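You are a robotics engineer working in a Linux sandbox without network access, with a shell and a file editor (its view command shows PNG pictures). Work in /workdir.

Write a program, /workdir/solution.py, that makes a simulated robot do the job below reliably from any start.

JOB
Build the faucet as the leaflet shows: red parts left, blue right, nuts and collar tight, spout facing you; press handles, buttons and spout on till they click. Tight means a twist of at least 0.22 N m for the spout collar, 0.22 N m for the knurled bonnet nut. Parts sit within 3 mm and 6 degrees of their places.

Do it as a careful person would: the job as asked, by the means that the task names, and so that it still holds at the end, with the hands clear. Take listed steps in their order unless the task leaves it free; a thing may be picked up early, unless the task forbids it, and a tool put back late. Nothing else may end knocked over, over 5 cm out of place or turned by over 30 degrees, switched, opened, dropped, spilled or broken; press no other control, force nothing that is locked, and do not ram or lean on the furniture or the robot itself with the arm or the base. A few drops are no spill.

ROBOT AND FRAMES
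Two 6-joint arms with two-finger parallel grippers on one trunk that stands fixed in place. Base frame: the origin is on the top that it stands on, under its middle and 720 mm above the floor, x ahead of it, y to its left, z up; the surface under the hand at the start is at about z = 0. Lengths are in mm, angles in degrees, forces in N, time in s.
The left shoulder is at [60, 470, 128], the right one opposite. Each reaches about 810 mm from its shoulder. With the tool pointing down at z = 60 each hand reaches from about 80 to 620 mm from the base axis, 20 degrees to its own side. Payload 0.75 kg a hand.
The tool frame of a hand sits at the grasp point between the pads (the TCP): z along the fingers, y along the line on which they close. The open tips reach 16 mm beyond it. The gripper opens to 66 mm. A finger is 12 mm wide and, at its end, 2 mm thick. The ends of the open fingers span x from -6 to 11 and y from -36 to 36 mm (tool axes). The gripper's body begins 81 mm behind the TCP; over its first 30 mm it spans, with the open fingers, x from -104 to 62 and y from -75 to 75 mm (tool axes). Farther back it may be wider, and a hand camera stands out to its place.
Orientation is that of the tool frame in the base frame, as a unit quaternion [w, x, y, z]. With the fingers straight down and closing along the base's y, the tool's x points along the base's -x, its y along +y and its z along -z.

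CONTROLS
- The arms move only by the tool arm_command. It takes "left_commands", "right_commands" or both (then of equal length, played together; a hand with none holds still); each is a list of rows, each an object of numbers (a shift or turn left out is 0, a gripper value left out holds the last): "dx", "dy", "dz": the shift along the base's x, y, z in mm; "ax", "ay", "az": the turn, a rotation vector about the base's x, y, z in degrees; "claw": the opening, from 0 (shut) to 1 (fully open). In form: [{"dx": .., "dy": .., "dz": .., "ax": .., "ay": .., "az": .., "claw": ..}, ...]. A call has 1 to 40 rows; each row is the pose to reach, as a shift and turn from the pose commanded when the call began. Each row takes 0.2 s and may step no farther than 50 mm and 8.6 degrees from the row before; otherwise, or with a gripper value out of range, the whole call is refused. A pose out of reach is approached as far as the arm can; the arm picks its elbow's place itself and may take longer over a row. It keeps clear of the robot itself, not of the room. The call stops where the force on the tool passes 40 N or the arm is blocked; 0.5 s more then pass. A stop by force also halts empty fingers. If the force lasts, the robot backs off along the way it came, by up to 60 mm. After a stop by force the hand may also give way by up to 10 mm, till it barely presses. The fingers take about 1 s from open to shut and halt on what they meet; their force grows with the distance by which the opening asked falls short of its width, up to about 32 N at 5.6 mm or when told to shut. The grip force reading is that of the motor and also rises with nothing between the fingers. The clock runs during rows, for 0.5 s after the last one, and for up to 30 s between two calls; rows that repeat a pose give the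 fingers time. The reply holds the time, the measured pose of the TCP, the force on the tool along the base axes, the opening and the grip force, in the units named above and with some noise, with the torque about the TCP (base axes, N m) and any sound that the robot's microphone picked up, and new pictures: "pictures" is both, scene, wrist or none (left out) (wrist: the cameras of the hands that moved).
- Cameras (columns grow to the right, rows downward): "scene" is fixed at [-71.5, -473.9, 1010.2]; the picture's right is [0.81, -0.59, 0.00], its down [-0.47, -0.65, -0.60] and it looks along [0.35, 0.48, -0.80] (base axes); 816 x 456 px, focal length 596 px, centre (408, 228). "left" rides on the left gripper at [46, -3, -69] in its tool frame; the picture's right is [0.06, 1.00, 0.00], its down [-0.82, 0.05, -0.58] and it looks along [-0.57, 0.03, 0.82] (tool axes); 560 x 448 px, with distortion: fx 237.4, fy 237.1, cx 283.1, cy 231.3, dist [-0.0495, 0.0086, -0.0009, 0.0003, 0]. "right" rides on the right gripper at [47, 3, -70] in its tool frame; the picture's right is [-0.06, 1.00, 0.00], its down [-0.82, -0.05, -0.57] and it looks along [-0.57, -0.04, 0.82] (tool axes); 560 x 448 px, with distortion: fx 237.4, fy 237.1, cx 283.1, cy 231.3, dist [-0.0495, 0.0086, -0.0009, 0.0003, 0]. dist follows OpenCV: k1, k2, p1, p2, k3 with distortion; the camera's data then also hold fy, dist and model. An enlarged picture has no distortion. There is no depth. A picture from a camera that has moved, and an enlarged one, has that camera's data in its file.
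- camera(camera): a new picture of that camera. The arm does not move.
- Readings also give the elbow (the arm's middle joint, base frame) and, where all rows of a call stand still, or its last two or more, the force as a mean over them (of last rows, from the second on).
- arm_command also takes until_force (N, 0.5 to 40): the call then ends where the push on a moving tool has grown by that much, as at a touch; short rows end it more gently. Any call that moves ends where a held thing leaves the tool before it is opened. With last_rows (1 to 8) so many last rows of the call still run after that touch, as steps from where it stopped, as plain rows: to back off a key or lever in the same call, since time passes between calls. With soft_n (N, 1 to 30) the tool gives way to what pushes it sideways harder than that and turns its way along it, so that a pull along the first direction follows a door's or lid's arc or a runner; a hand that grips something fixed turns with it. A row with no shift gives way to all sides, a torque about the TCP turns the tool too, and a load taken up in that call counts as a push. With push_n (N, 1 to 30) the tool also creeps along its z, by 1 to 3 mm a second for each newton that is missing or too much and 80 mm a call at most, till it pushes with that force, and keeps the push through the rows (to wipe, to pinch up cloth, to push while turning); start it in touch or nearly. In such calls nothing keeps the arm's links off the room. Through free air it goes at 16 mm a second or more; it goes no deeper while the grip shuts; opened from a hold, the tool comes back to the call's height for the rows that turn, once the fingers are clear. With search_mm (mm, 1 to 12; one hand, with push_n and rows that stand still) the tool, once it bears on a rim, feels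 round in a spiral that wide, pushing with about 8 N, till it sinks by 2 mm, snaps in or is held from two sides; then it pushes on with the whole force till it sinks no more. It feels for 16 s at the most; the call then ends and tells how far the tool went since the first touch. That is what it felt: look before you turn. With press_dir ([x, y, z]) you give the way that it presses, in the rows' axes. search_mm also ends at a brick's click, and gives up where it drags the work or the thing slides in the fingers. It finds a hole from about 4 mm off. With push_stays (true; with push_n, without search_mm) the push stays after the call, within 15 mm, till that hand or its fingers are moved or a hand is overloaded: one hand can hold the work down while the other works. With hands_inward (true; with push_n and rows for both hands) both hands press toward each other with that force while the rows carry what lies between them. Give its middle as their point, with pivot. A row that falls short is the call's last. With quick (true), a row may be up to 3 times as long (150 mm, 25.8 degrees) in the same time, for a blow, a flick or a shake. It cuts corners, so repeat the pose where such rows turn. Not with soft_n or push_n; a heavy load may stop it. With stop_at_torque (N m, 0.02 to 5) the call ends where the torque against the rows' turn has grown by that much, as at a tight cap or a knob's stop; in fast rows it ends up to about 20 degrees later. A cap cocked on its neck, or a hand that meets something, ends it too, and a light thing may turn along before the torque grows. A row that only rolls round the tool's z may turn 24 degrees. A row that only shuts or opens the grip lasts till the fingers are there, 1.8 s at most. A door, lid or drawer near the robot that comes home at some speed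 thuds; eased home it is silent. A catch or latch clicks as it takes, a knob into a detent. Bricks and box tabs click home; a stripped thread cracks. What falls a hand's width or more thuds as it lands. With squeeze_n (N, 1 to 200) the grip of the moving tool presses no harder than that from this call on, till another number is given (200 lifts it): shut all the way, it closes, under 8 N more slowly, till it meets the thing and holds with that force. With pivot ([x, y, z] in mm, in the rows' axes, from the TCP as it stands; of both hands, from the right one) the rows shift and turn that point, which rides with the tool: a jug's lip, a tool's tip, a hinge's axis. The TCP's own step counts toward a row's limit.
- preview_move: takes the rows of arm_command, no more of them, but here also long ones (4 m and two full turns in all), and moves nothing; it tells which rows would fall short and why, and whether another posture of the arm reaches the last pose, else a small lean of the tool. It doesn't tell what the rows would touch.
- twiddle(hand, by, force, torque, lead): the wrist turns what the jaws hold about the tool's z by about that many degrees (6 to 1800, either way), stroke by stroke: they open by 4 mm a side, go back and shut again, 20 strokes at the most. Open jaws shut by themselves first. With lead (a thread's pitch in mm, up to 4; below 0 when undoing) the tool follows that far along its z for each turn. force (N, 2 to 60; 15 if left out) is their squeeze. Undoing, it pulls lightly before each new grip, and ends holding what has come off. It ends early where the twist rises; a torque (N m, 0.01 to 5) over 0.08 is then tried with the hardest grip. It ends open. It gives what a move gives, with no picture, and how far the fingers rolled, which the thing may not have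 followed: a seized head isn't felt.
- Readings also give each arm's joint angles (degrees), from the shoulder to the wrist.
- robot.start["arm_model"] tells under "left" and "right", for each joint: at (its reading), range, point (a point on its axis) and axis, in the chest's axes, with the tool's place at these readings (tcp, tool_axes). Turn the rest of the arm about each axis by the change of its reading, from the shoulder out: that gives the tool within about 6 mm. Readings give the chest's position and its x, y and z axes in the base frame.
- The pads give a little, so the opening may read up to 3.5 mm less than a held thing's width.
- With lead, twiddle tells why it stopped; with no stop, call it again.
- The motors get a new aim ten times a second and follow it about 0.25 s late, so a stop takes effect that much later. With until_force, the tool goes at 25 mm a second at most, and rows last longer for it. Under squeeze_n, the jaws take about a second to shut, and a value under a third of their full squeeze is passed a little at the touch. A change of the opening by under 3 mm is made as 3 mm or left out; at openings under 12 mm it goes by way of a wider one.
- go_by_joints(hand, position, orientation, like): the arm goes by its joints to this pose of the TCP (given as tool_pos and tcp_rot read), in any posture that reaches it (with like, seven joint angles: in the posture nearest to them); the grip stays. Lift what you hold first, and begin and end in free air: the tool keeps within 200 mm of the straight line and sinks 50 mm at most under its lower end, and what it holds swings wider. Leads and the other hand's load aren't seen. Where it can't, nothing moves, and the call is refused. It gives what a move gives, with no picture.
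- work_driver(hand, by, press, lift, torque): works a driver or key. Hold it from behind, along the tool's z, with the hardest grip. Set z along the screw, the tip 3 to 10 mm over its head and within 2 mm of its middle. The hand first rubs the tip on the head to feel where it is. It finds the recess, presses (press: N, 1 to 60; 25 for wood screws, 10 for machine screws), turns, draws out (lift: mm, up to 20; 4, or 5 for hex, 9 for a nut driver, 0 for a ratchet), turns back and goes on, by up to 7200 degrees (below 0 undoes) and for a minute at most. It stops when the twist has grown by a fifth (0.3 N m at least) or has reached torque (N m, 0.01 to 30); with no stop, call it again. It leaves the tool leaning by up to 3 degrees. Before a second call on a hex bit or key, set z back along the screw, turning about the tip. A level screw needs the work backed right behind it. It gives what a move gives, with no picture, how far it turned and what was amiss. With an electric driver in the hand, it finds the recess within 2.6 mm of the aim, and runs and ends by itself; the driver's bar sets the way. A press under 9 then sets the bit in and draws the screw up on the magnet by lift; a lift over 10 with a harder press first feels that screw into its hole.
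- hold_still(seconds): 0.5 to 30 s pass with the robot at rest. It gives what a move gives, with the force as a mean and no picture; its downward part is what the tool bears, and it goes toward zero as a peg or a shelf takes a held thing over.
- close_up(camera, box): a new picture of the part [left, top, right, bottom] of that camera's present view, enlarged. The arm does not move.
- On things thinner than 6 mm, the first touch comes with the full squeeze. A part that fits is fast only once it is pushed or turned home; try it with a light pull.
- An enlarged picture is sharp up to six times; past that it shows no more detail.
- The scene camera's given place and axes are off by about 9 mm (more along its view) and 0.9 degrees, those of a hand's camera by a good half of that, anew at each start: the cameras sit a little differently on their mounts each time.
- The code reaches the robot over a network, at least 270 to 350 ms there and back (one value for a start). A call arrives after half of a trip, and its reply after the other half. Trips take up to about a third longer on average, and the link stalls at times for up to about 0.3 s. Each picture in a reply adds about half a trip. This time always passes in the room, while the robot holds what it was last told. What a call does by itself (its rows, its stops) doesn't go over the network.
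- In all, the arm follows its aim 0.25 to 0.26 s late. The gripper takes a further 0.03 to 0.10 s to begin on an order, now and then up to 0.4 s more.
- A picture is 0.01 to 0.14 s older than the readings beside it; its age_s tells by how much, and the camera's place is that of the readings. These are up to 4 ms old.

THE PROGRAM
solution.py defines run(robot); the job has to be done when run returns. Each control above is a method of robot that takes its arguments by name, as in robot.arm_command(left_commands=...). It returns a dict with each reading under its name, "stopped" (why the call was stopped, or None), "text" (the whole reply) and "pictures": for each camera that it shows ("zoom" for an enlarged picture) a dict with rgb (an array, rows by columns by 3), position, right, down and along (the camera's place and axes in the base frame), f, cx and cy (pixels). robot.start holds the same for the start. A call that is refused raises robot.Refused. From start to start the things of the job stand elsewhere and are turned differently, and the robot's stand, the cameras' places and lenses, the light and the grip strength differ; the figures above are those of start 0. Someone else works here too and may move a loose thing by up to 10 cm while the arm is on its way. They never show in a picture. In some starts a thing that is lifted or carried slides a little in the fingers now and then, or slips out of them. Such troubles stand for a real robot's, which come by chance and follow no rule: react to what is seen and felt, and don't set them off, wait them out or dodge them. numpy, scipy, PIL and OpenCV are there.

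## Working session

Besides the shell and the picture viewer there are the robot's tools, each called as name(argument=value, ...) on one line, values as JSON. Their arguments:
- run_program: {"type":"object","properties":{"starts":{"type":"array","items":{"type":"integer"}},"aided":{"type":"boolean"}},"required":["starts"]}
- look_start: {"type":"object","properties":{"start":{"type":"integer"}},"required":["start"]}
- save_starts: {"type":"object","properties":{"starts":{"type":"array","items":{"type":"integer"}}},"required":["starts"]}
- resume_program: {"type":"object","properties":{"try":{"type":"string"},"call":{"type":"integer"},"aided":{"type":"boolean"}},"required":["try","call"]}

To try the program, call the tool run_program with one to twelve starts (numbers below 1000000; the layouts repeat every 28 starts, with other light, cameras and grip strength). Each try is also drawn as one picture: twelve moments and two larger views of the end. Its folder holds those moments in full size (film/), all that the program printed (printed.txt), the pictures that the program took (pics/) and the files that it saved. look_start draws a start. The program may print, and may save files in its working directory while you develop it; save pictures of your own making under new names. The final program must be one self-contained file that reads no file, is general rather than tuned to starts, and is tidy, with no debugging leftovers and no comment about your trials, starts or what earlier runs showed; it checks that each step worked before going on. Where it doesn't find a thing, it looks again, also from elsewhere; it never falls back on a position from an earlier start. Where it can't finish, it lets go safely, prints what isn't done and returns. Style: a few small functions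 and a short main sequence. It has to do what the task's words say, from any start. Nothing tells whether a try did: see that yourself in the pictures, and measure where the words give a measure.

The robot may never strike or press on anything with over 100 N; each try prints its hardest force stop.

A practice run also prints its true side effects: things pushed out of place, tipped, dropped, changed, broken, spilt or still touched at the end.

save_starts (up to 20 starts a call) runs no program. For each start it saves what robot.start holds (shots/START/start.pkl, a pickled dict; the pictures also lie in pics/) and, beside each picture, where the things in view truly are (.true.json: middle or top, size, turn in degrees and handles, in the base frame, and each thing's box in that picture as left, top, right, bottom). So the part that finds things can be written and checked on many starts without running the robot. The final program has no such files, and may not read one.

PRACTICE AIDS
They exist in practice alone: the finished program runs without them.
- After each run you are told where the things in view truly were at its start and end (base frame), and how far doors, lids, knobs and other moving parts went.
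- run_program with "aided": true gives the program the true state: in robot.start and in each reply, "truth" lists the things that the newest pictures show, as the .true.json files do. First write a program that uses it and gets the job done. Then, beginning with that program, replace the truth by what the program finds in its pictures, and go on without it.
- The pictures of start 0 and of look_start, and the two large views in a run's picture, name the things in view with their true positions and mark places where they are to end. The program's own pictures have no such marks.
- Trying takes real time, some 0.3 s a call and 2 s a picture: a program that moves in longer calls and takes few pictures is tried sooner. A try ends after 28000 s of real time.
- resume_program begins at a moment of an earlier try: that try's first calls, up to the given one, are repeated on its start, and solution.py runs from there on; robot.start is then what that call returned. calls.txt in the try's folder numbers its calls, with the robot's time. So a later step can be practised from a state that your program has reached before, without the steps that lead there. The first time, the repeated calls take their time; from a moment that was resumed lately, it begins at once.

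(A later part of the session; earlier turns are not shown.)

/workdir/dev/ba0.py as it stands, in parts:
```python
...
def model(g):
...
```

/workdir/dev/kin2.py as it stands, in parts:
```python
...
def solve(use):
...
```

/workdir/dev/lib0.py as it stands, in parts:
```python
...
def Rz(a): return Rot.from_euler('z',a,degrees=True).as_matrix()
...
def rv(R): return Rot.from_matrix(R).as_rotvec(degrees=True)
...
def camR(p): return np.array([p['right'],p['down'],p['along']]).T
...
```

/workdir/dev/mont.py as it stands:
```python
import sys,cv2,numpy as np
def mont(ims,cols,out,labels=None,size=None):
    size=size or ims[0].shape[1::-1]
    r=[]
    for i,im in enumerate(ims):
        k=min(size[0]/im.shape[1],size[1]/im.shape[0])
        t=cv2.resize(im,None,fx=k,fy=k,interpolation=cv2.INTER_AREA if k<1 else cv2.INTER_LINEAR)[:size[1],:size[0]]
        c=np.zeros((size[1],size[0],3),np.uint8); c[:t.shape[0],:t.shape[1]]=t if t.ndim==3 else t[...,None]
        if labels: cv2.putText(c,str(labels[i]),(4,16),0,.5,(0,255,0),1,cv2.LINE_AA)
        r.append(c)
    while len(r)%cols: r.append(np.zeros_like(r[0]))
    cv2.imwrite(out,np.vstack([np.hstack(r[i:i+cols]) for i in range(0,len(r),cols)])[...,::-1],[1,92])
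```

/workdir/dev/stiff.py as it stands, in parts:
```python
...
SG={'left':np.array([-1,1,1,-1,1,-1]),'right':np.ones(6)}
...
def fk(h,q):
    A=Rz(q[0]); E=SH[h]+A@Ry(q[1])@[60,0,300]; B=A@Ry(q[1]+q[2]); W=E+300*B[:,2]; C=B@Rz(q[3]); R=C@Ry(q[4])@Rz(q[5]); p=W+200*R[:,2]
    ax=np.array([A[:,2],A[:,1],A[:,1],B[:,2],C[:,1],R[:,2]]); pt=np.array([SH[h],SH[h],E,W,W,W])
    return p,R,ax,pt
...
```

View /workdir/out/a.jpg

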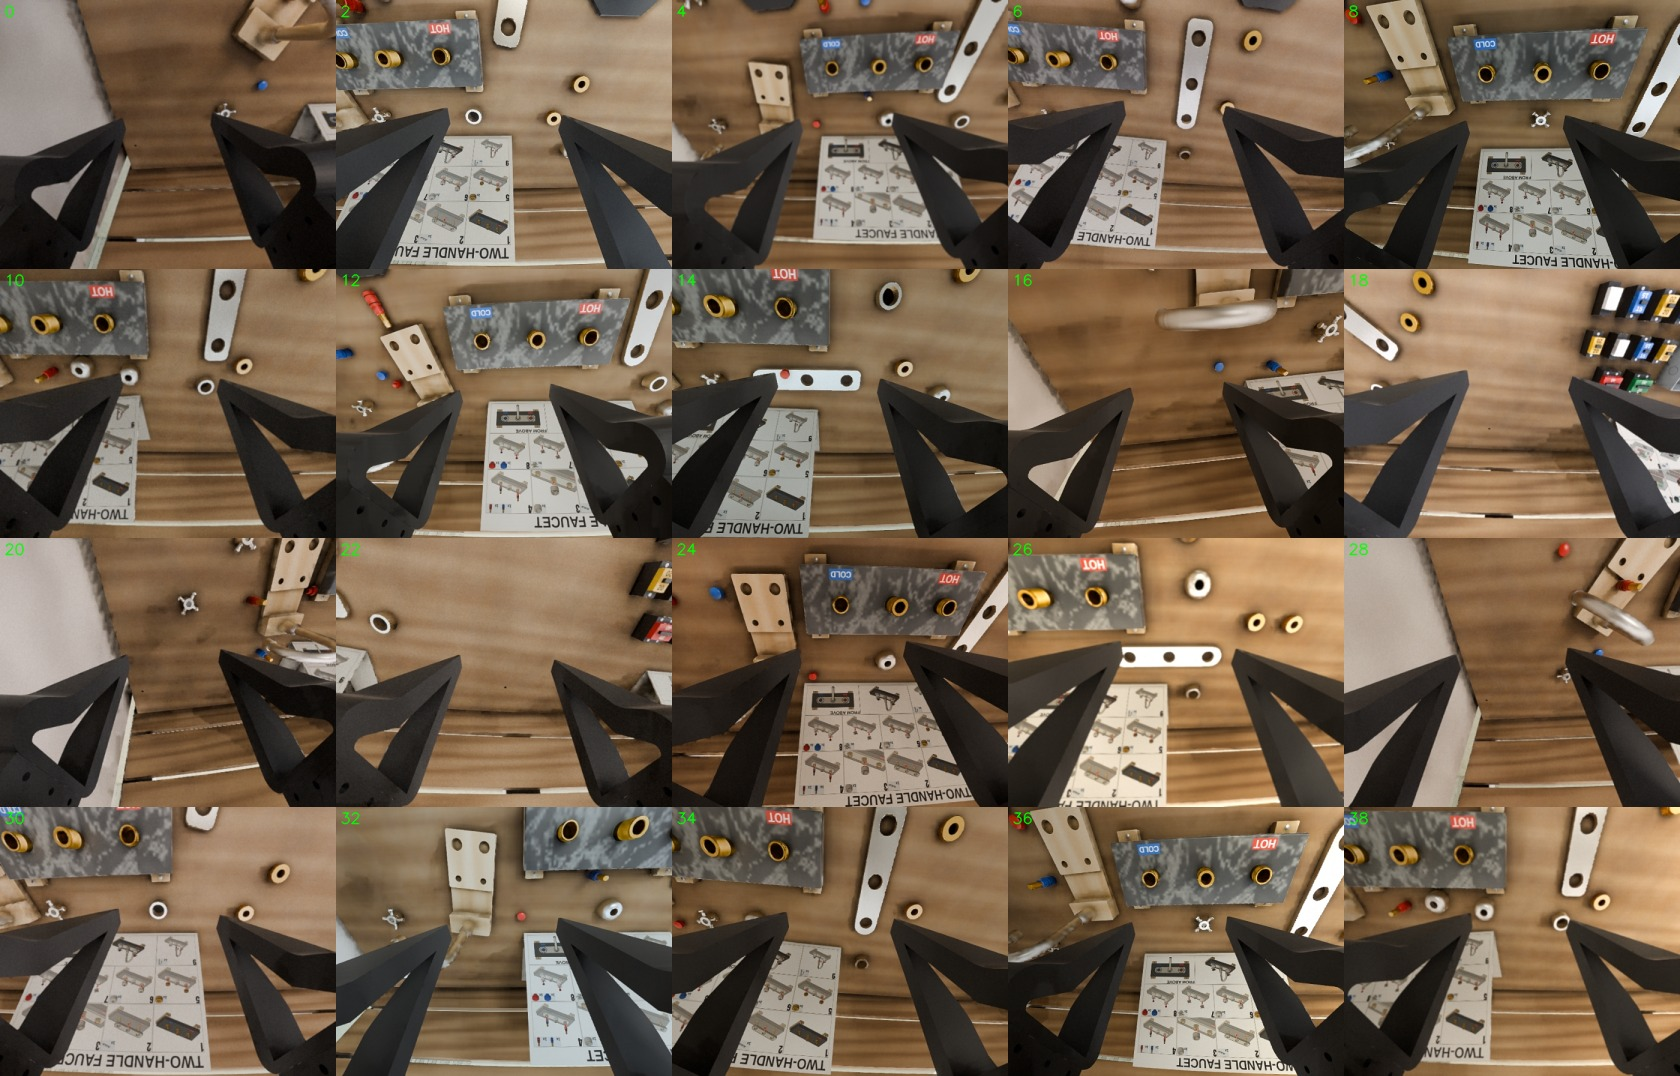

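```bash
cd /workdir; python3 - <<'E'
import sys; sys.path.insert(0,'dev')
import pickle, numpy as np, cv2
from lib0 import *
from stiff import fk, SG
np.set_printoptions(precision=1,suppress=True,linewidth=170)
for s in range(0,40):
    r=pickle.load(open(f'shots/{s}/start.pkl','rb')); o=[]
    for h in('left','right'):
        p=r['pictures'][h]; q=np.array(r[h+'_joint angles'])[[0,1,3,4,5,6]]*SG[h]; R=fk(h,q)[1]
        o+=[R.T@(p['position']-r[h+'_tool_pos']),np.round(rv(R.T@camR(p)@Rz(-90)),1),np.array(r[h+'_tool_pos']).astype(int),p['rgb'].shape[:2],p['f']]
    print(s,*o)
E
```

```text
0 [ 46.1  -2.9 -68.6] [ -1.1 -35.   -3.4] [336 368 303] (448, 560) 237.4 [ 46.7   4.5 -70.1] [  1.1 -35.1   3.4] [ 396 -469  297] (448, 560) 237.4
1 [ 46.9  -2.8 -70.1] [ -1.1 -35.1  -3.3] [281  63 279] (448, 560) 237.4 [ 46.    2.3 -70.2] [  1.  -35.2   3.4] [ 312 -165  279] (448, 560) 237.4
2 [ 47.4  -2.6 -70.2] [ -1.  -35.1  -3.4] [272 226 312] (448, 560) 237.4 [ 47.4   4.2 -69.8] [  1.1 -35.1   3.2] [283 -58 279] (448, 560) 237.4
3 [ 47.5  -2.2 -69.8] [ -1.  -35.1  -3.3] [396 469 274] (448, 560) 237.4 [ 47.9   4.7 -70.1] [  1.1 -35.1   3.5] [ 286 -362  281] (448, 560) 237.4
4 [ 47.3  -2.6 -69.7] [ -1.1 -35.1  -3.4] [300 469 325] (448, 560) 237.4 [ 47.    4.6 -70.1] [  1.1 -35.    3.3] [ 290 -301  339] (448, 560) 237.4
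5 [ 47.3  -2.4 -70. ] [ -1.1 -35.1  -3.4] [270 357 354] (448, 560) 237.4 [ 45.9   3.3 -70. ] [  1.1 -35.    3.4] [ 300 -470  325] (448, 560) 237.4
6 [ 47.3  -2.5 -69.9] [ -1.  -35.   -3.4] [284 307 320] (448, 560) 237.4 [ 45.8   2.2 -70. ] [  1.1 -35.1   3.3] [ 300 -469  324] (448, 560) 237.4
7 [ 47.  -3. -70.] [ -1.1 -35.1  -3.4] [361 309 280] (448, 560) 237.4 [ 45.8   1.3 -70.1] [  1.  -35.1   3.3] [ 300 -469  325] (448, 560) 237.4
8 [ 48.2  -3.2 -69.4] [ -0.9 -35.1  -3.3] [308 173 280] (448, 560) 237.4 [ 48.2   2.  -70.4] [  1.1 -35.1   3.4] [279 -73 279] (448, 560) 237.4
9 [ 47.   -2.7 -70. ] [ -1.  -35.1  -3.3] [348 363 281] (448, 560) 237.4 [ 45.5   2.8 -70. ] [  1.1 -35.1   3.4] [ 300 -469  325] (448, 560) 237.4
10 [ 47.6  -2.6 -70. ] [ -1.  -35.2  -3.4] [302 182 280] (448, 560) 237.4 [ 47.8   4.2 -70.2] [  1.  -35.3   3.4] [284 -49 278] (448, 560) 237.4
11 [ 47.7  -3.  -69.7] [ -1.1 -35.2  -3.4] [397 470 276] (448, 560) 237.4 [ 48.8   2.7 -70.2] [  1.1 -35.2   3.3] [ 290 -366  281] (448, 560) 237.4
12 [ 47.3  -2.5 -69.9] [ -1.  -35.1  -3.3] [279  72 300] (448, 560) 237.4 [ 45.6   3.3 -69.9] [  1.  -35.1   3.3] [ 298 -189  280] (448, 560) 237.4
13 [ 47.1  -2.6 -70.2] [ -1.1 -35.1  -3.3] [396 469 275] (448, 560) 237.4 [ 47.3   4.7 -70.1] [  1.  -35.1   3.4] [ 350 -295  280] (448, 560) 237.4
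14 [ 47.1  -2.8 -69.6] [ -1.  -35.2  -3.3] [325 137 279] (448, 560) 237.4 [ 45.9   3.  -70.2] [  1.1 -35.2   3.5] [281 -65 279] (448, 560) 237.4
15 [ 47.7  -3.  -69.9] [ -1.1 -35.2  -3.4] [317 155 279] (448, 560) 237.4 [ 48.8   3.3 -70. ] [  1.1 -35.1   3.3] [274 -90 279] (448, 560) 237.4
16 [ 47.1  -2.7 -70.1] [ -1.  -35.2  -3.4] [313 162 279] (448, 560) 237.4 [ 46.2   3.9 -70. ] [  1.1 -35.2   3.4] [ 396 -470  274] (448, 560) 237.4
17 [ 47.2  -2.9 -70. ] [ -1.  -35.1  -3.4] [278  76 279] (448, 560) 237.4 [ 46.2   3.5 -70. ] [  1.1 -35.    3.3] [ 287 -207  311] (448, 560) 237.4
18 [ 47.4  -2.6 -69.7] [ -1.  -35.1  -3.3] [300 470 325] (448, 560) 237.4 [ 46.9   4.4 -69.8] [  1.1 -35.    3.3] [ 300 -291  344] (448, 560) 237.4
19 [ 47.5  -2.8 -70.1] [ -1.1 -35.1  -3.4] [309 171 280] (448, 560) 237.4 [ 46.8   4.2 -70.2] [  1.1 -35.    3.3] [282 -62 278] (448, 560) 237.4
20 [ 47.1  -2.9 -70. ] [ -1.1 -35.1  -3.3] [349 385 281] (448, 560) 237.4 [ 47.    1.8 -69.9] [  1.  -35.1   3.5] [ 300 -470  325] (448, 560) 237.4
21 [ 46.8  -3.  -69.7] [ -1.1 -35.1  -3.5] [295 195 280] (448, 560) 237.4 [ 46.1   1.9 -70.3] [  1.  -35.    3.3] [281 -64 278] (448, 560) 237.4
22 [ 47.1  -3.  -70.2] [ -1.1 -35.1  -3.4] [396 469 273] (448, 560) 237.4 [ 46.3   1.5 -70.2] [  1.1 -35.1   3.3] [ 347 -293  280] (448, 560) 237.4
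23 [ 47.3  -2.8 -70.2] [ -1.1 -35.1  -3.3] [352 286 280] (448, 560) 237.4 [ 45.9   4.1 -69.8] [  1.1 -35.2   3.4] [ 300 -469  325] (448, 560) 237.4
24 [ 47.5  -2.5 -70.1] [ -1.  -35.2  -3.4] [269 102 279] (448, 560) 237.4 [ 48.5   3.5 -70.2] [  1.1 -35.1   3.4] [ 295 -193  280] (448, 560) 237.4
25 [ 47.   -2.9 -70.1] [ -1.  -35.1  -3.3] [300 470 324] (448, 560) 237.4 [ 45.7   1.9 -70.3] [  1.1 -35.1   3.4] [ 262 -325  352] (448, 560) 237.4
26 [ 47.9  -3.3 -70. ] [ -1.1 -35.3  -3.4] [300 186 280] (448, 560) 237.4 [ 49.3   3.  -69.8] [  1.  -35.2   3.2] [272 -94 279] (448, 560) 237.4
27 [ 45.1  -3.2 -67.2] [ -1.1 -35.1  -3.3] [285  38 278] (448, 560) 237.4 [ 47.2   1.1 -69.9] [  0.9 -35.2   3.4] [ 369 -298  280] (448, 560) 237.4
28 [ 47.   -2.8 -70. ] [ -1.1 -35.2  -3.4] [238 344 362] (448, 560) 237.4 [ 46.    2.6 -70. ] [  1.  -35.2   3.3] [ 300 -469  324] (448, 560) 237.4
29 [ 46.7  -2.8 -69.9] [ -1.1 -35.2  -3.5] [274  89 279] (448, 560) 237.4 [ 45.8   1.7 -70.2] [  1.1 -35.1   3.2] [ 293 -198  323] (448, 560) 237.4
30 [ 47.5  -3.2 -70. ] [ -1.  -35.1  -3.3] [309 170 280] (448, 560) 237.4 [ 48.3   1.  -70. ] [  1.  -35.1   3.5] [282 -62 278] (448, 560) 237.4
31 [ 47.4  -2.6 -70.1] [ -1.1 -35.2  -3.3] [396 469 274] (448, 560) 237.4 [ 48.5   1.9 -70.2] [  1.  -35.1   3.3] [ 378 -411  280] (448, 560) 237.4
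32 [ 47.2  -2.6 -70.1] [ -1.1 -35.2  -3.4] [397 469 296] (448, 560) 237.4 [ 46.2   3.2 -70. ] [  1.1 -35.2   3.4] [ 358 -439  301] (448, 560) 237.4
33 [ 47.2  -2.3 -70.2] [ -1.  -35.1  -3.3] [364 394 280] (448, 560) 237.4 [ 45.4   3.4 -70.2] [  1.1 -35.1   3.5] [ 300 -470  324] (448, 560) 237.4
34 [ 47.1  -2.6 -70. ] [ -1.1 -35.1  -3.3] [316 274 280] (448, 560) 237.4 [ 45.7   3.3 -70.2] [  1.  -35.1   3.4] [ 300 -469  324] (448, 560) 237.4
35 [ 47.2  -3.2 -70.1] [ -1.1 -35.1  -3.3] [318 316 281] (448, 560) 237.4 [ 48.5   1.8 -70.1] [  1.1 -35.1   3.3] [ 300 -469  324] (448, 560) 237.4
36 [ 47.7  -2.8 -70. ] [ -0.9 -35.1  -3.4] [257 132 300] (448, 560) 237.4 [ 48.3   4.4 -70.1] [  1.  -35.1   3.3] [279 -73 279] (448, 560) 237.4
37 [ 47.4  -2.7 -70.2] [ -1.1 -35.2  -3.3] [291 300 336] (448, 560) 237.4 [ 47.6   4.6 -70. ] [  1.  -35.1   3.4] [ 301 -469  325] (448, 560) 237.4
38 [ 47.3  -2.6 -69.9] [ -1.  -35.1  -3.3] [315 158 279] (448, 560) 237.4 [ 46.7   4.1 -70.2] [  1.1 -35.2   3.4] [276 -83 279] (448, 560) 237.4
39 [ 47.8  -2.9 -69.8] [ -1.  -35.2  -3.3] [397 470 276] (448, 560) 237.4 [ 47.7   4.6 -70.1] [  1.1 -35.1   3.4] [ 370 -447  280] (448, 560) 237.4
```

```bash
mkdir -p /workdir/dev/src; cd /workdir/dev/src; cat > a_geo.py <<'E'
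"""Builds the two-handle faucet of the leaflet with both arms. Lengths are in mm, angles in degrees.

Each arm calibrates itself on pictures of the base slab. The hand cameras then find the parts, and
every part is measured before it is gripped, again in the fingers, and once more where it was put.
"""
import itertools

import cv2
import numpy as np
from scipy.ndimage import gaussian_filter1d
from scipy.optimize import least_squares
from scipy.spatial import cKDTree
from scipy.spatial.transform import Rotation


class Trouble(Exception):
    """A step did not work."""


# ---------------------------------------------------------------- poses (4 x 4)

inv, norm = np.linalg.inv, np.linalg.norm


def pose(place=(0, 0, 0), turn=(0, 0, 0)):
    result = np.eye(4)
    result[:3, :3] = cv2.Rodrigues(np.radians(np.array(turn, float)))[0]
    result[:3, 3] = place
    return result


def about(axis, angle):
    return pose(turn=np.eye(3)['xyz'.index(axis)] * angle)


def raised(frame, height):
    return pose((0, 0, height)) @ frame


def carry(frame, points):
    return np.asarray(points, float) @ frame[:3, :3].T + frame[:3, 3]


def difference(goal, start):
    """The shift and the rotation vector, in base axes, that lead from one pose to another."""
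    turn = Rotation.from_matrix(goal[:3, :3] @ start[:3, :3].T).as_rotvec(degrees=True)
    return np.r_[goal[:3, 3] - start[:3, 3], turn]


def moved(frame, step):
    result = pose(turn=step[3:]) @ frame
    result[:3, 3] = frame[:3, 3] + step[:3]
    return result


def heading(vector):
    return np.degrees(np.arctan2(vector[1], vector[0]))


def tilt(frame):
    return np.degrees(np.arccos(np.clip(frame[2, 2], -1, 1)))


def wrap(angle, period=360):
    return (angle + period / 2) % period - period / 2


def grid(*axes):
    return np.stack(np.meshgrid(*axes, indexing='ij'), -1).reshape(-1, len(axes))


def box(low, high, step=8):
    """Points on the faces of a box."""
    points = grid(*(np.linspace(a, b, int((b - a) / step) + 2) for a, b in zip(low, high)))
    return points[((points == low) | (points == high)).any(1)]


def circle(radius, height, count=24):
    angle = np.arange(count) * 2 * np.pi / count
    return np.c_[radius * np.cos(angle), radius * np.sin(angle), np.full(count, height)]


def tube(radius, foot, top):
    """Points on a closed cylinder."""
    levels = [(radius, z) for z in np.linspace(foot, top, int((top - foot) / 8) + 2)]
    levels += [(r, top) for r in np.arange(2, radius, 8)]
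    return np.vstack([circle(r, z, int(r * 0.8) + 4) for r, z in levels])
E
cat > b_view.py <<'E'


# ---------------------------------------------------------------- pictures and edge models

# A tint weighs red, green and blue so that a clear edge makes a step of about one, higher inside.
LIGHT = np.array([1, 1, 1]) / 120
YELLOW = np.array([1, 1, 0]) / 80
COOL = np.array([-1, 0, 1]) / 20
CHROME = np.array([0, 0, 1]) / 35
BRASS = np.array([0.5, 0.5, -1]) / 25
RED = np.array([1, -0.8, -0.2]) / 35
BLUE = np.array([-1, 0, 1]) / 45
UP = np.array([0, 0, 1.0])


def edges(points, tangents, tint, facing=UP):
    """Rows of point, tangent (inside on its left), tint and the side from which it can be seen."""
    return np.hstack([np.broadcast_to(a, np.shape(points)) for a in (points, tangents, tint, facing)])


def line(start, end, tint, count, facing=UP):
    start, end = np.array(start, float), np.array(end, float)
    points = start + np.outer(np.arange(count) + 0.5, end - start) / count
    return edges(points, (end - start) / norm(end - start), tint, facing)


def ring(radius, height, tint, x=0, y=0, count=36):
    points = circle(radius, height, count)
    return edges(points + (x, y, 0), np.cross(UP, points) / radius, tint)


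def frame_of(x, y, half_x, half_y, tint, step):
    """The four sides of a level rectangle."""
    corners = np.array([(1, -1), (1, 1), (-1, 1), (-1, -1), (1, -1)]) * (half_x, half_y) + (x, y)
    return np.vstack([line((*a, 0), (*b, 0), tint, int(norm(b - a) / step))
                      for a, b in zip(corners, corners[1:])])


class View:
    """A picture without distortion, with the pose of its camera and what the fingers leave free."""

    def __init__(self, picture, eye):
        self.eye = eye
        self.focus = np.array([picture['f'], picture.get('fy', picture['f'])])
        self.centre = np.array([picture['cx'], picture['cy']]) - 0.5
        rgb = np.ascontiguousarray(picture['rgb'])
        if 'dist' in picture:
            matrix = np.r_[np.c_[np.diag(self.focus), self.centre], [[0, 0, 1]]]
            rgb = cv2.undistort(rgb, matrix, np.array(picture['dist'], float))
        self.rgb = rgb.astype(np.float32)
        self.free = np.ones(rgb.shape[:2], np.uint8)

    def project(self, points):
        local = (points - self.eye[:3, 3]) @ self.eye[:3, :3]
        return local[..., :2] / np.maximum(local[..., 2:], 3) * self.focus + self.centre

    def cast(self, pixels, height):
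        rays = np.c_[(pixels - self.centre) / self.focus, np.ones(len(pixels))] @ self.eye[:3, :3].T
        return self.eye[:3, 3] + rays * (height - self.eye[2, 3]) / np.minimum(rays[:, 2:], -0.05)

    def cover(self, points):
        cv2.fillConvexPoly(self.free, cv2.convexHull(self.project(points).astype(np.int32)), 0)

    def trace(self, model, frame):
        """The edges of a model that face the camera, their pixels and their outward normals."""
        rows = model(carry(inv(frame), self.eye[:3, 3]))
        sight = carry(inv(frame), self.eye[:3, 3]) - rows[:, :3]
        rows = rows[(sight * rows[:, 9:]).sum(1) >= 0]
        pixels = self.project(carry(frame, rows[:, :3]))
        along = self.project(carry(frame, rows[:, :3] + 0.1 * rows[:, 3:6])) - pixels
        normals = along[:, ::-1] * (-1, 1) / (norm(along, axis=1, keepdims=True) + 1e-9)
        return rows, pixels, normals


def sample(image, pixels):
    pixels = np.clip(pixels, -9, 9999).astype(np.float32)
    return cv2.remap(image, pixels[..., 0], pixels[..., 1], cv2.INTER_LINEAR)


def seek(view, model, frame, spread, rounds=5, count=1500):
    """The pose near frame, within a spread along and about its own axes, with the best contrast."""
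    random = np.random.default_rng(0)
    mean, cover = np.zeros(6), np.diag(np.square(spread) + 1e-6)
    for _ in range(rounds):
        rows, pixels, normals = view.trace(model, frame @ pose(mean[:3], mean[3:]))
        steps = random.multivariate_normal(mean, cover, count)
        turns = Rotation.from_rotvec(steps[:, 3:], degrees=True).as_matrix()
        spots = view.project(carry(frame, rows[:, :3] @ turns.transpose(0, 2, 1) + steps[:, None, :3]))
        gap = np.clip(np.median(spots.std(0)) / 5, 1.5, 5)
        rgb = cv2.GaussianBlur(view.rgb, (0, 0), gap / 2)
        inner, outer = spots - gap * normals, spots + gap * normals
        contrast = ((sample(rgb, inner) - sample(rgb, outer)) * rows[:, 6:9]).sum(2)
        seen = sample(view.free, inner) * sample(view.free, outer)
        order = np.argsort(-(np.clip(contrast, -1, 1) * seen).sum(1))
        best = steps[order[:count // 100]]
        mean, cover = best[:3].mean(0), 0.5 * np.cov(best.T) + 0.12 * cover
    return frame @ pose(best[0, :3], best[0, 3:])


def find_edges(view, rows, pixels, normals, reach):
    """How far along its normal each edge lies in the picture, whether it is clear, and in view."""
    offsets = np.arange(-reach - 3, reach + 3.1, 0.5)
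    spots = pixels[:, None] + normals[:, None] * offsets[:, None]
    values = (sample(view.rgb, spots) * rows[:, None, 6:9]).sum(2)
    slope = -gaussian_filter1d(values, 2, axis=1, order=1)
    free = sample(view.free, spots).astype(np.float32)
    free = cv2.erode(free, np.ones((1, 9), np.uint8))
    peak = 6 + np.argmax((slope * free * (1 - 0.5 * (offsets / reach) ** 2))[:, 6:-6], 1)
    left, top, right = (slope[np.arange(len(peak)), peak + i] for i in (-1, 0, 1))
    fraction = np.clip((left - right) / np.minimum(left - 2 * top + right, -1e-9) / 2, -1, 1)
    seen = free[:, len(offsets) // 2] > 0
    return offsets[peak] + fraction / 2, seen & (top > 0.04) & (top >= np.maximum(left, right)), seen


class Fit:
    """A model's pose fitted to the edges in a view, starting within a spread of a guess."""

    def __init__(self, view, model, guess, spread, reaches=(10, 6, 4, 3, 2), slack=1.0):
        prior, step = np.diag(1 / np.square(spread)), np.zeros(6)
        self.pose, self.share, self.count, self.weight = guess, 0, 0, prior
        for reach in reaches:
            rows, pixels, normals = view.trace(model, self.pose)
            offsets, clear, seen = find_edges(view, rows, pixels, normals, reach * slack)
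            if clear.sum() < 8:
                self.share = self.count = 0
                return
            nudged = [self.pose @ pose(d[:3], d[3:]) for d in np.eye(6) * 0.01]
            slopes = np.array([((view.project(carry(f, rows[:, :3])) - pixels) * normals).sum(1)
                               for f in nudged]).T * 100
            change = np.zeros(6)
            for scale in np.array([1, 0.5, 0.3, 0.25, 0.25]) * reach * slack:
                trust = clear / (1 + ((offsets - slopes @ change) / scale) ** 2) / (1.2 * slack) ** 2
                self.weight = slopes.T * trust @ slopes
                change = np.linalg.solve(self.weight + prior, slopes.T * trust @ offsets - prior @ step)
            step += change
            self.pose = self.pose @ pose(change[:3], change[3:])
        self.count = (clear & (abs(offsets - slopes @ change) < slack)).sum()
        self.share = self.count / max(seen.sum(), len(rows) / 3)
E
cd /workdir; cat > dev/fing2.py <<'E'
import sys,pickle; sys.path.insert(0,'/workdir/dev')
exec(open('/workdir/dev/src/a_geo.py').read()+open('/workdir/dev/src/b_view.py').read())
from mont import mont
np.set_printoptions(precision=2,suppress=True,linewidth=170)
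def nominal(s): return pose((47,-3*s,-70),(-1.05*s,-35.1,-3.35*s))@about('z',90)
G=np.array([9.4,-.5, -1.6,0,-11.9,2.8, 10.9,1.5,11.33,13.6])
def fingers(w,g=G):
    out=[]
    for s in(1,-1):
        P=lambda x,y,z:(x,s*(w/2+y),z)
        far=lambda z:P(g[2]+(g[4]-g[2])*(16-z)/30,g[3]+(g[5]-g[3])*(16-z)/30,z)
        for a,b,n in((P(g[8],g[9],-4),P(g[6],g[7],9.3),14),(P(g[0]-1,0,16),P(g[1]+1,0,16),6),(far(13),far(-30),20)):
            if s<0:a,b=b,a
            out.append(line(a,b,-LIGHT,n,0))
    return np.vstack(out)
def draw(v,model,T):
    im=v.rgb.astype(np.uint8).copy(); rows,px,n=v.trace(model,T)
    for u,k in zip(px,n):
        if abs(u).max()<2000: cv2.line(im,tuple(int(x) for x in np.round(u*16)),tuple(int(x) for x in np.round((u+3*k)*16)),(0,255,0),1,cv2.LINE_AA,4)
    return im
if __name__=='__main__':
  O=[];ims=[]
  for s in range(40):
    r=pickle.load(open(f'shots/{s}/start.pkl','rb'))
    for h,sg in(('left',1),('right',-1)):
        v=View(r['pictures'][h],nominal(sg)); w=r[h+'_grip_width']; m=lambda e:fingers(w)
        T=seek(v,m,np.eye(4),[6,6,8,0,0,0]); F=Fit(v,m,T,[6,6,6,.6,.6,.6])
        M=inv(F.pose)@v.eye; print(s,h,difference(M,v.eye),round(F.share,2)); O.append((v,w,F.pose,F.share)); ims.append(draw(v,m,F.pose))
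  pickle.dump([(v.rgb.astype(np.uint8),v.eye,w,T,sh) for v,w,T,sh in O],open('out/fing.pkl','wb'))
  mont([ims[i] for i in(0,4,12,13,16,28,36,64,65)],3,'out/a.jpg')
E
time python3 dev/fing2.py
```

```text
0 left [  4.7    3.5  -12.24  -0.29  -0.03  -0.13] 0.89
0 right [ 7.43  2.22 -9.3   0.06  0.05  0.12] 0.85
1 left [-3.31  2.16  7.73 -0.39 -0.02  0.12] 0.8
1 right [ 4.17  1.16 -4.11  0.21 -0.03 -0.04] 0.8
2 left [-5.    0.28 10.79 -0.31  0.07 -0.28] 0.76
2 right [ 8.25 -1.63  3.46 -0.03 -0.03  0.27] 0.64
3 left [-3.7  -3.25  1.47  0.02  0.26  0.03] 0.79
3 right [ 2.8  -5.58  0.83  0.46 -0.23  0.01] 0.88
4 left [-1.99  3.16 -1.95  0.24  0.12 -0.48] 0.75
4 right [ 5.53 -3.63 -4.53 -0.29  0.06  0.33] 0.71
5 left [-7.89 -2.22  3.17  0.4  -0.26 -0.3 ] 0.75
5 right [ 1.37 -1.33 -1.02  0.27 -0.22 -0.26] 0.81
6 left [-5.09  2.7  -1.91 -0.11  0.27  0.29] 0.78
6 right [ 5.88 -1.56 -5.37  0.11  0.13  0.23] 0.85
7 left [-0.9   0.41  6.14  0.27 -0.03 -0.21] 0.88
7 right [ 0.31 -2.2   2.06  0.08  0.2  -0.02] 0.88
8 left [-6.74 -3.96 -0.59  0.24 -0.1   0.16] 0.7
8 right [ 4.37 -0.77  0.67  0.24  0.08  0.08] 0.79
9 left [-3.03 -1.81 -1.81  0.09 -0.22 -0.01] 0.76
9 right [-1.58  2.66  1.03 -0.02 -0.28  0.05] 0.84
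10 left [-1.72 -0.56 -3.06 -0.35  0.02  0.15] 0.88
10 right [ 4.28 -3.08 -0.46  0.34  0.16 -0.07] 0.76
11 left [ 0.57 -0.68  2.25 -0.28 -0.1   0.34] 0.94
11 right [-4.98 -4.89 -0.14 -0.12  0.07 -0.06] 0.59
12 left [-4.96  1.74  2.13  0.21 -0.21 -0.11] 0.68
12 right [ 8.47  0.89 -6.94 -0.14 -0.09  0.43] 0.79
13 left [ 6.15 -2.23 -8.81 -0.17  0.04 -0.08] 0.98
13 right [-5.11 -8.72  4.68  0.06 -0.25  0.1 ] 0.65
14 left [-3.54  9.21  1.45 -0.18  0.09 -0.07] 0.7
14 right [-1.22 -0.19 -6.68 -0.04 -0.06  0.41] 0.69
15 left [ 3.06 -5.86 -7.82  0.09  0.08  0.25] 0.79
15 right [ 9.48  3.27 -3.64  0.14 -0.09 -0.38] 0.78
16 left [ 7.62  6.77 -6.4  -0.43  0.01 -0.2 ] 0.78
16 right [ 5.43  0.48 -5.09 -0.21  0.04  0.45] 0.8
17 left [-0.22 -0.24 -6.53 -0.21 -0.1   0.35] 0.76
17 right [ 0.71 -2.34  2.54  0.12 -0.17  0.14] 0.82
18 left [-5.42 -3.67  1.44 -0.22 -0.15 -0.07] 0.6
18 right [ 1.23  0.15 -3.57 -0.38  0.15  0.16] 0.7
19 left [ 4.04 -1.69 -3.9   0.32  0.23 -0.62] 0.82
19 right [ 2.44  2.7   2.45 -0.06  0.02 -0.24] 0.74
20 left [-1.17  6.69  3.82 -0.31  0.12 -0.2 ] 0.86
20 right [ 5.18 -2.64 -6.    0.1  -0.13 -0.  ] 0.84
21 left [-2.89 -0.01  3.24  0.23 -0.11 -0.12] 0.79
21 right [ 2.62  5.22 -4.26 -0.29  0.17  0.46] 0.82
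22 left [ 7.57 -1.49 -2.77 -0.29 -0.16  0.17] 0.81
22 right [2.13 3.36 5.02 0.23 0.01 0.3 ] 0.75
23 left [ 1.5   1.71 -1.42  0.17  0.02 -0.14] 0.86
23 right [ 2.55 -3.11 -1.25 -0.09 -0.06  0.47] 0.8
24 left [-1.45  0.81  0.23 -0.14  0.16 -0.3 ] 0.82
24 right [-4.64 -7.16  3.91 -0.28  0.19  0.37] 0.68
25 left [-3.34 -0.24 -0.3  -0.06 -0.07 -0.27] 0.79
25 right [ 1.42  3.73 12.43 -0.15 -0.28  0.09] 0.79
26 left [-6.95  0.32  9.75  0.11 -0.17 -0.36] 0.69
26 right [-3.16 -3.25 -5.17  0.42  0.09 -0.24] 0.68
27 left [  6.13   3.08 -11.11   0.17   0.1   -0.59] 0.84
27 right [-2.27 -1.72  3.85  0.14 -0.12 -0.35] 0.76
28 left [ 3.95  1.61 -8.16 -0.56  0.02  0.3 ] 0.9
28 right [-3.01  1.51  9.03  0.28 -0.05  0.25] 0.81
29 left [-0.51  0.12  2.77  0.24  0.2  -0.36] 0.84
29 right [-0.87 -5.13  1.06 -0.24 -0.04  0.12] 0.8
30 left [-3.31  1.09 -1.91  0.11 -0.27 -0.01] 0.69
30 right [ 4.94  3.94  0.08  0.18 -0.39 -0.05] 0.82
31 left [ 1.54 -4.35  3.09 -0.26  0.17 -0.12] 0.89
31 right [ 3.7  -2.59  3.03 -0.13 -0.03  0.06] 0.68
32 left [-2.81 -3.98 -4.75 -0.08 -0.14 -0.14] 0.79
32 right [-2.34  1.17  8.92 -0.25 -0.01  0.12] 0.78
33 left [ 1.76  2.31  6.17 -0.31 -0.15  0.01] 0.88
33 right [ 2.32  3.44 -0.97 -0.31 -0.14  0.42] 0.88
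34 left [-3.83  1.42  4.4   0.03 -0.05 -0.06] 0.78
34 right [ 6.25  1.87 -7.62  0.6   0.16 -0.29] 0.81
35 left [-3.56 -2.06 -1.42 -0.09  0.22 -0.09] 0.82
35 right [-0.49 -3.6  -4.09  0.09  0.1   0.39] 0.78
36 left [ 4.03 -0.95 -3.32 -0.49  0.09  0.65] 0.95
36 right [ 2.96 -1.2  -4.9   0.04  0.    0.14] 0.88
37 left [-1.86 -2.99 -3.43 -0.08 -0.03 -0.08] 0.88
37 right [-1.39  4.56 -7.52  0.08 -0.14  0.02] 0.82
38 left [-1.15 -4.01 -2.14  0.13  0.14 -0.27] 0.84
38 right [-1.86 -2.92 -4.66  0.15  0.13  0.17] 0.79
39 left [-5.03  1.9   4.62  0.1  -0.07 -0.08] 0.69
39 right [ 1.76 -1.26  2.74  0.13  0.23  0.01] 0.59
real	0m13.334s
user	0m11.869s
sys	0m2.797s
```

View /workdir/out/a.jpg

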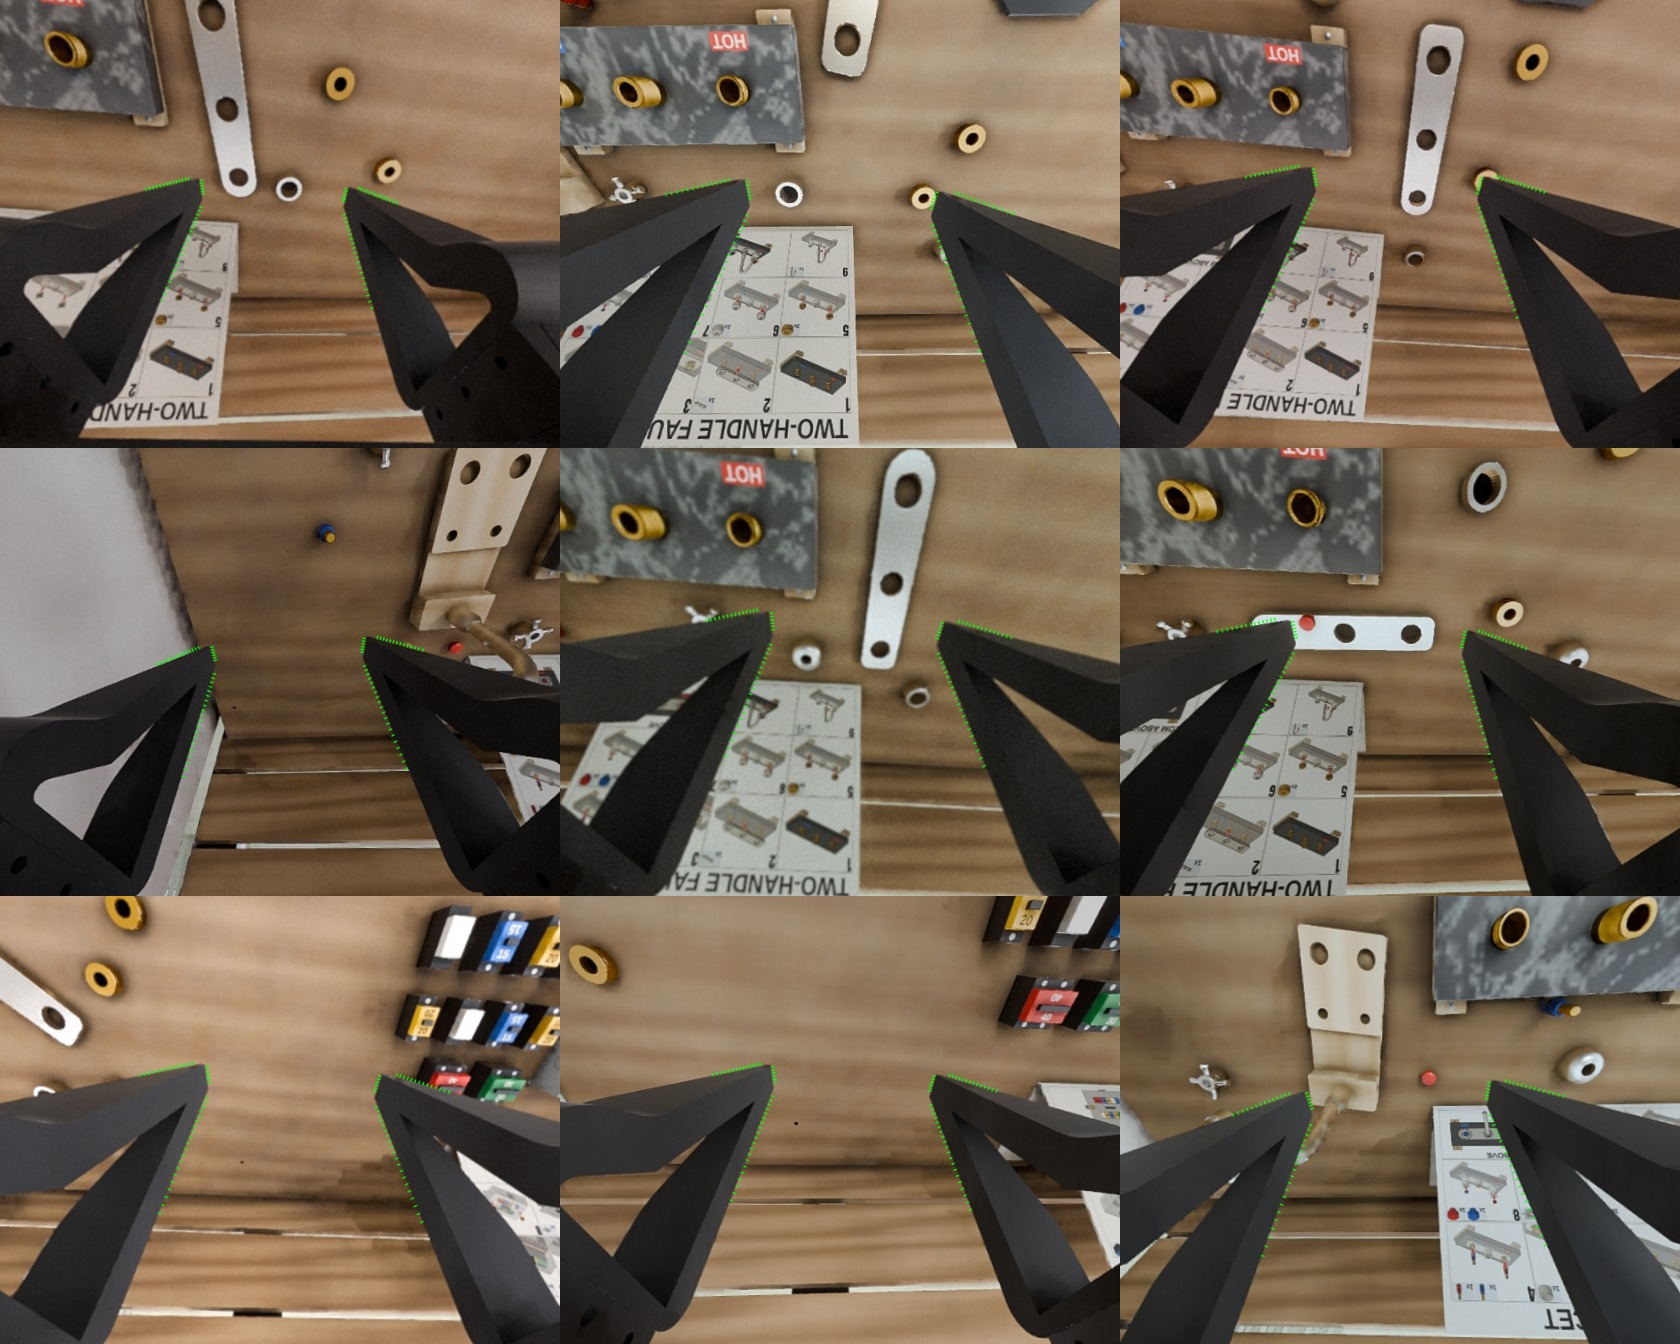

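```bash
cd /workdir; cat > dev/fing3.py <<'E'
from fing2 import *
from scipy.sparse import lil_matrix
O=[]
for s in range(40):
    r=pickle.load(open(f'shots/{s}/start.pkl','rb'))
    for h,sg in(('left',1),('right',-1)): O.append([View(r['pictures'][h],nominal(sg)),r[h+'_grip_width']])
for o,d in zip(O,pickle.load(open('out/fing.pkl','rb'))): o.append(d[3])
g=G.copy()
for it in range(3):
    M=[]
    for v,w,T in O:
        rows,px,n=v.trace(lambda e:fingers(w,g),T); off,ok,_=find_edges(v,rows,px,n,4); M.append((px+n*off[:,None],n,ok))
    def f(x):
        res=[]
        for (v,w,T),(m,n,ok),d in zip(O,M,x[10:].reshape(-1,6)):
            T1=T@pose(d[:3],d[3:]); e=difference(inv(T1)@v.eye,v.eye)
            res.append(np.r_[((v.project(carry(T1,fingers(w,x[:10])[:,:3]))-m)*n).sum(1)*ok,e/[30,30,30,1,1,1]*.5])
        return np.r_[np.concatenate(res),(x[:10]-G)*[10,.1,.1,.1,.1,.1,.1,.1,.1,.1]]
    k=86; S=lil_matrix((k*80+10,490)); S[:,:10]=1
    for i in range(80): S[i*k:i*k+k,10+6*i:16+6*i]=1
    r=least_squares(f,np.r_[g,np.zeros(480)],jac_sparsity=S,loss='cauchy',f_scale=.5,x_scale='jac',max_nfev=25); g=r.x[:10]
    for o,d in zip(O,r.x[10:].reshape(-1,6)): o[2]=o[2]@pose(d[:3],d[3:])
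    E=np.array([difference(inv(T)@v.eye,v.eye) for v,w,T in O]); R=r.fun[:-10].reshape(80,k)[:,:80]
    print(g,np.median(abs(R)),E.mean(0),E.std(0),E[:2],sep='\n')
print(np.median(R,0).reshape(2,40))
ims=[]
H=np.array([(11,-1,18),(-3,-1,18),(11,4,18),(-28,3,-60),(14,18,-4),(20,30,-25),(25,50,-50),(-28,25,-60),(10,-1,-10)])
for i in(0,1,4,26,51,65):
    v,w,T=O[i]; v.free[:]=1
    for s in(1,-1): v.cover(carry(T,(H+(0,w/2,0))*(1,s,1)))
    im=draw(v,lambda e:fingers(w,g),T); im[...,0][v.free==0]+=50; ims.append(im)
L=pickle.load(open('runs/010_start0/log.pkl','rb')); T=O[0][2]
for t,k,r in [l for l in L if l[0]=='claw'][1:4]:
    v=View(r['pictures']['left'],nominal(1)); w=r['left_grip_width']
    for s in(1,-1): v.cover(carry(T,(H+(0,w/2,0))*(1,s,1)))
    im=draw(v,lambda e:fingers(w,g),T); im[...,0][v.free==0]+=50; ims.append(im)
mont(ims,3,'out/a.jpg')
E
time python3 dev/fing3.py
```

```text
[  9.4   -2.08  -1.53   0.   -11.93   2.79  10.77   1.38  11.47  13.81]
0.09112120516917227
[ 0.43 -0.3  -0.59 -0.02  0.01  0.02]
[4.22 3.2  5.12 0.32 0.33 0.3 ]
[[  4.74   3.19 -12.14  -0.42  -0.07  -0.23]
 [  7.32   2.36  -9.35   0.14   0.15   0.15]]
[  9.4   -0.79  -1.5   -0.01 -11.94   2.79  10.71   1.5   11.53  13.65]
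0.08565924688751586
[ 0.41 -0.3  -0.61 -0.02  0.03  0.02]
[4.24 3.2  5.12 0.34 0.34 0.32]
[[  4.75   3.1  -12.12  -0.45  -0.08  -0.26]
 [  7.33   2.32  -9.35   0.11   0.13   0.14]]
[  9.4   -0.51  -1.48  -0.02 -11.94   2.8   10.68   1.63  11.58  13.48]
0.08637828150211674
[ 0.41 -0.3  -0.6  -0.02  0.02  0.02]
[4.23 3.2  5.11 0.36 0.34 0.33]
[[  4.73   3.09 -12.11  -0.46  -0.07  -0.26]
 [  7.33   2.41  -9.34   0.17   0.13   0.16]]
[[ 0.    0.   -0.02  0.    0.    0.    0.   -0.01  0.01  0.    0.    0.    0.    0.    0.01  0.02  0.01  0.   -0.02 -0.07 -0.   -0.01  0.03  0.    0.02 -0.   -0.
  -0.    0.02 -0.03 -0.01  0.01 -0.01  0.    0.   -0.    0.    0.01  0.   -0.  ]
 [ 0.    0.    0.    0.    0.   -0.03  0.    0.    0.    0.02  0.    0.    0.    0.   -0.01 -0.03 -0.01  0.    0.    0.03 -0.    0.    0.    0.    0.    0.    0.
   0.    0.    0.    0.05  0.01  0.    0.01  0.    0.   -0.   -0.01 -0.03 -0.03]]
real	0m39.658s
user	0m39.629s
sys	0m0.369s
```

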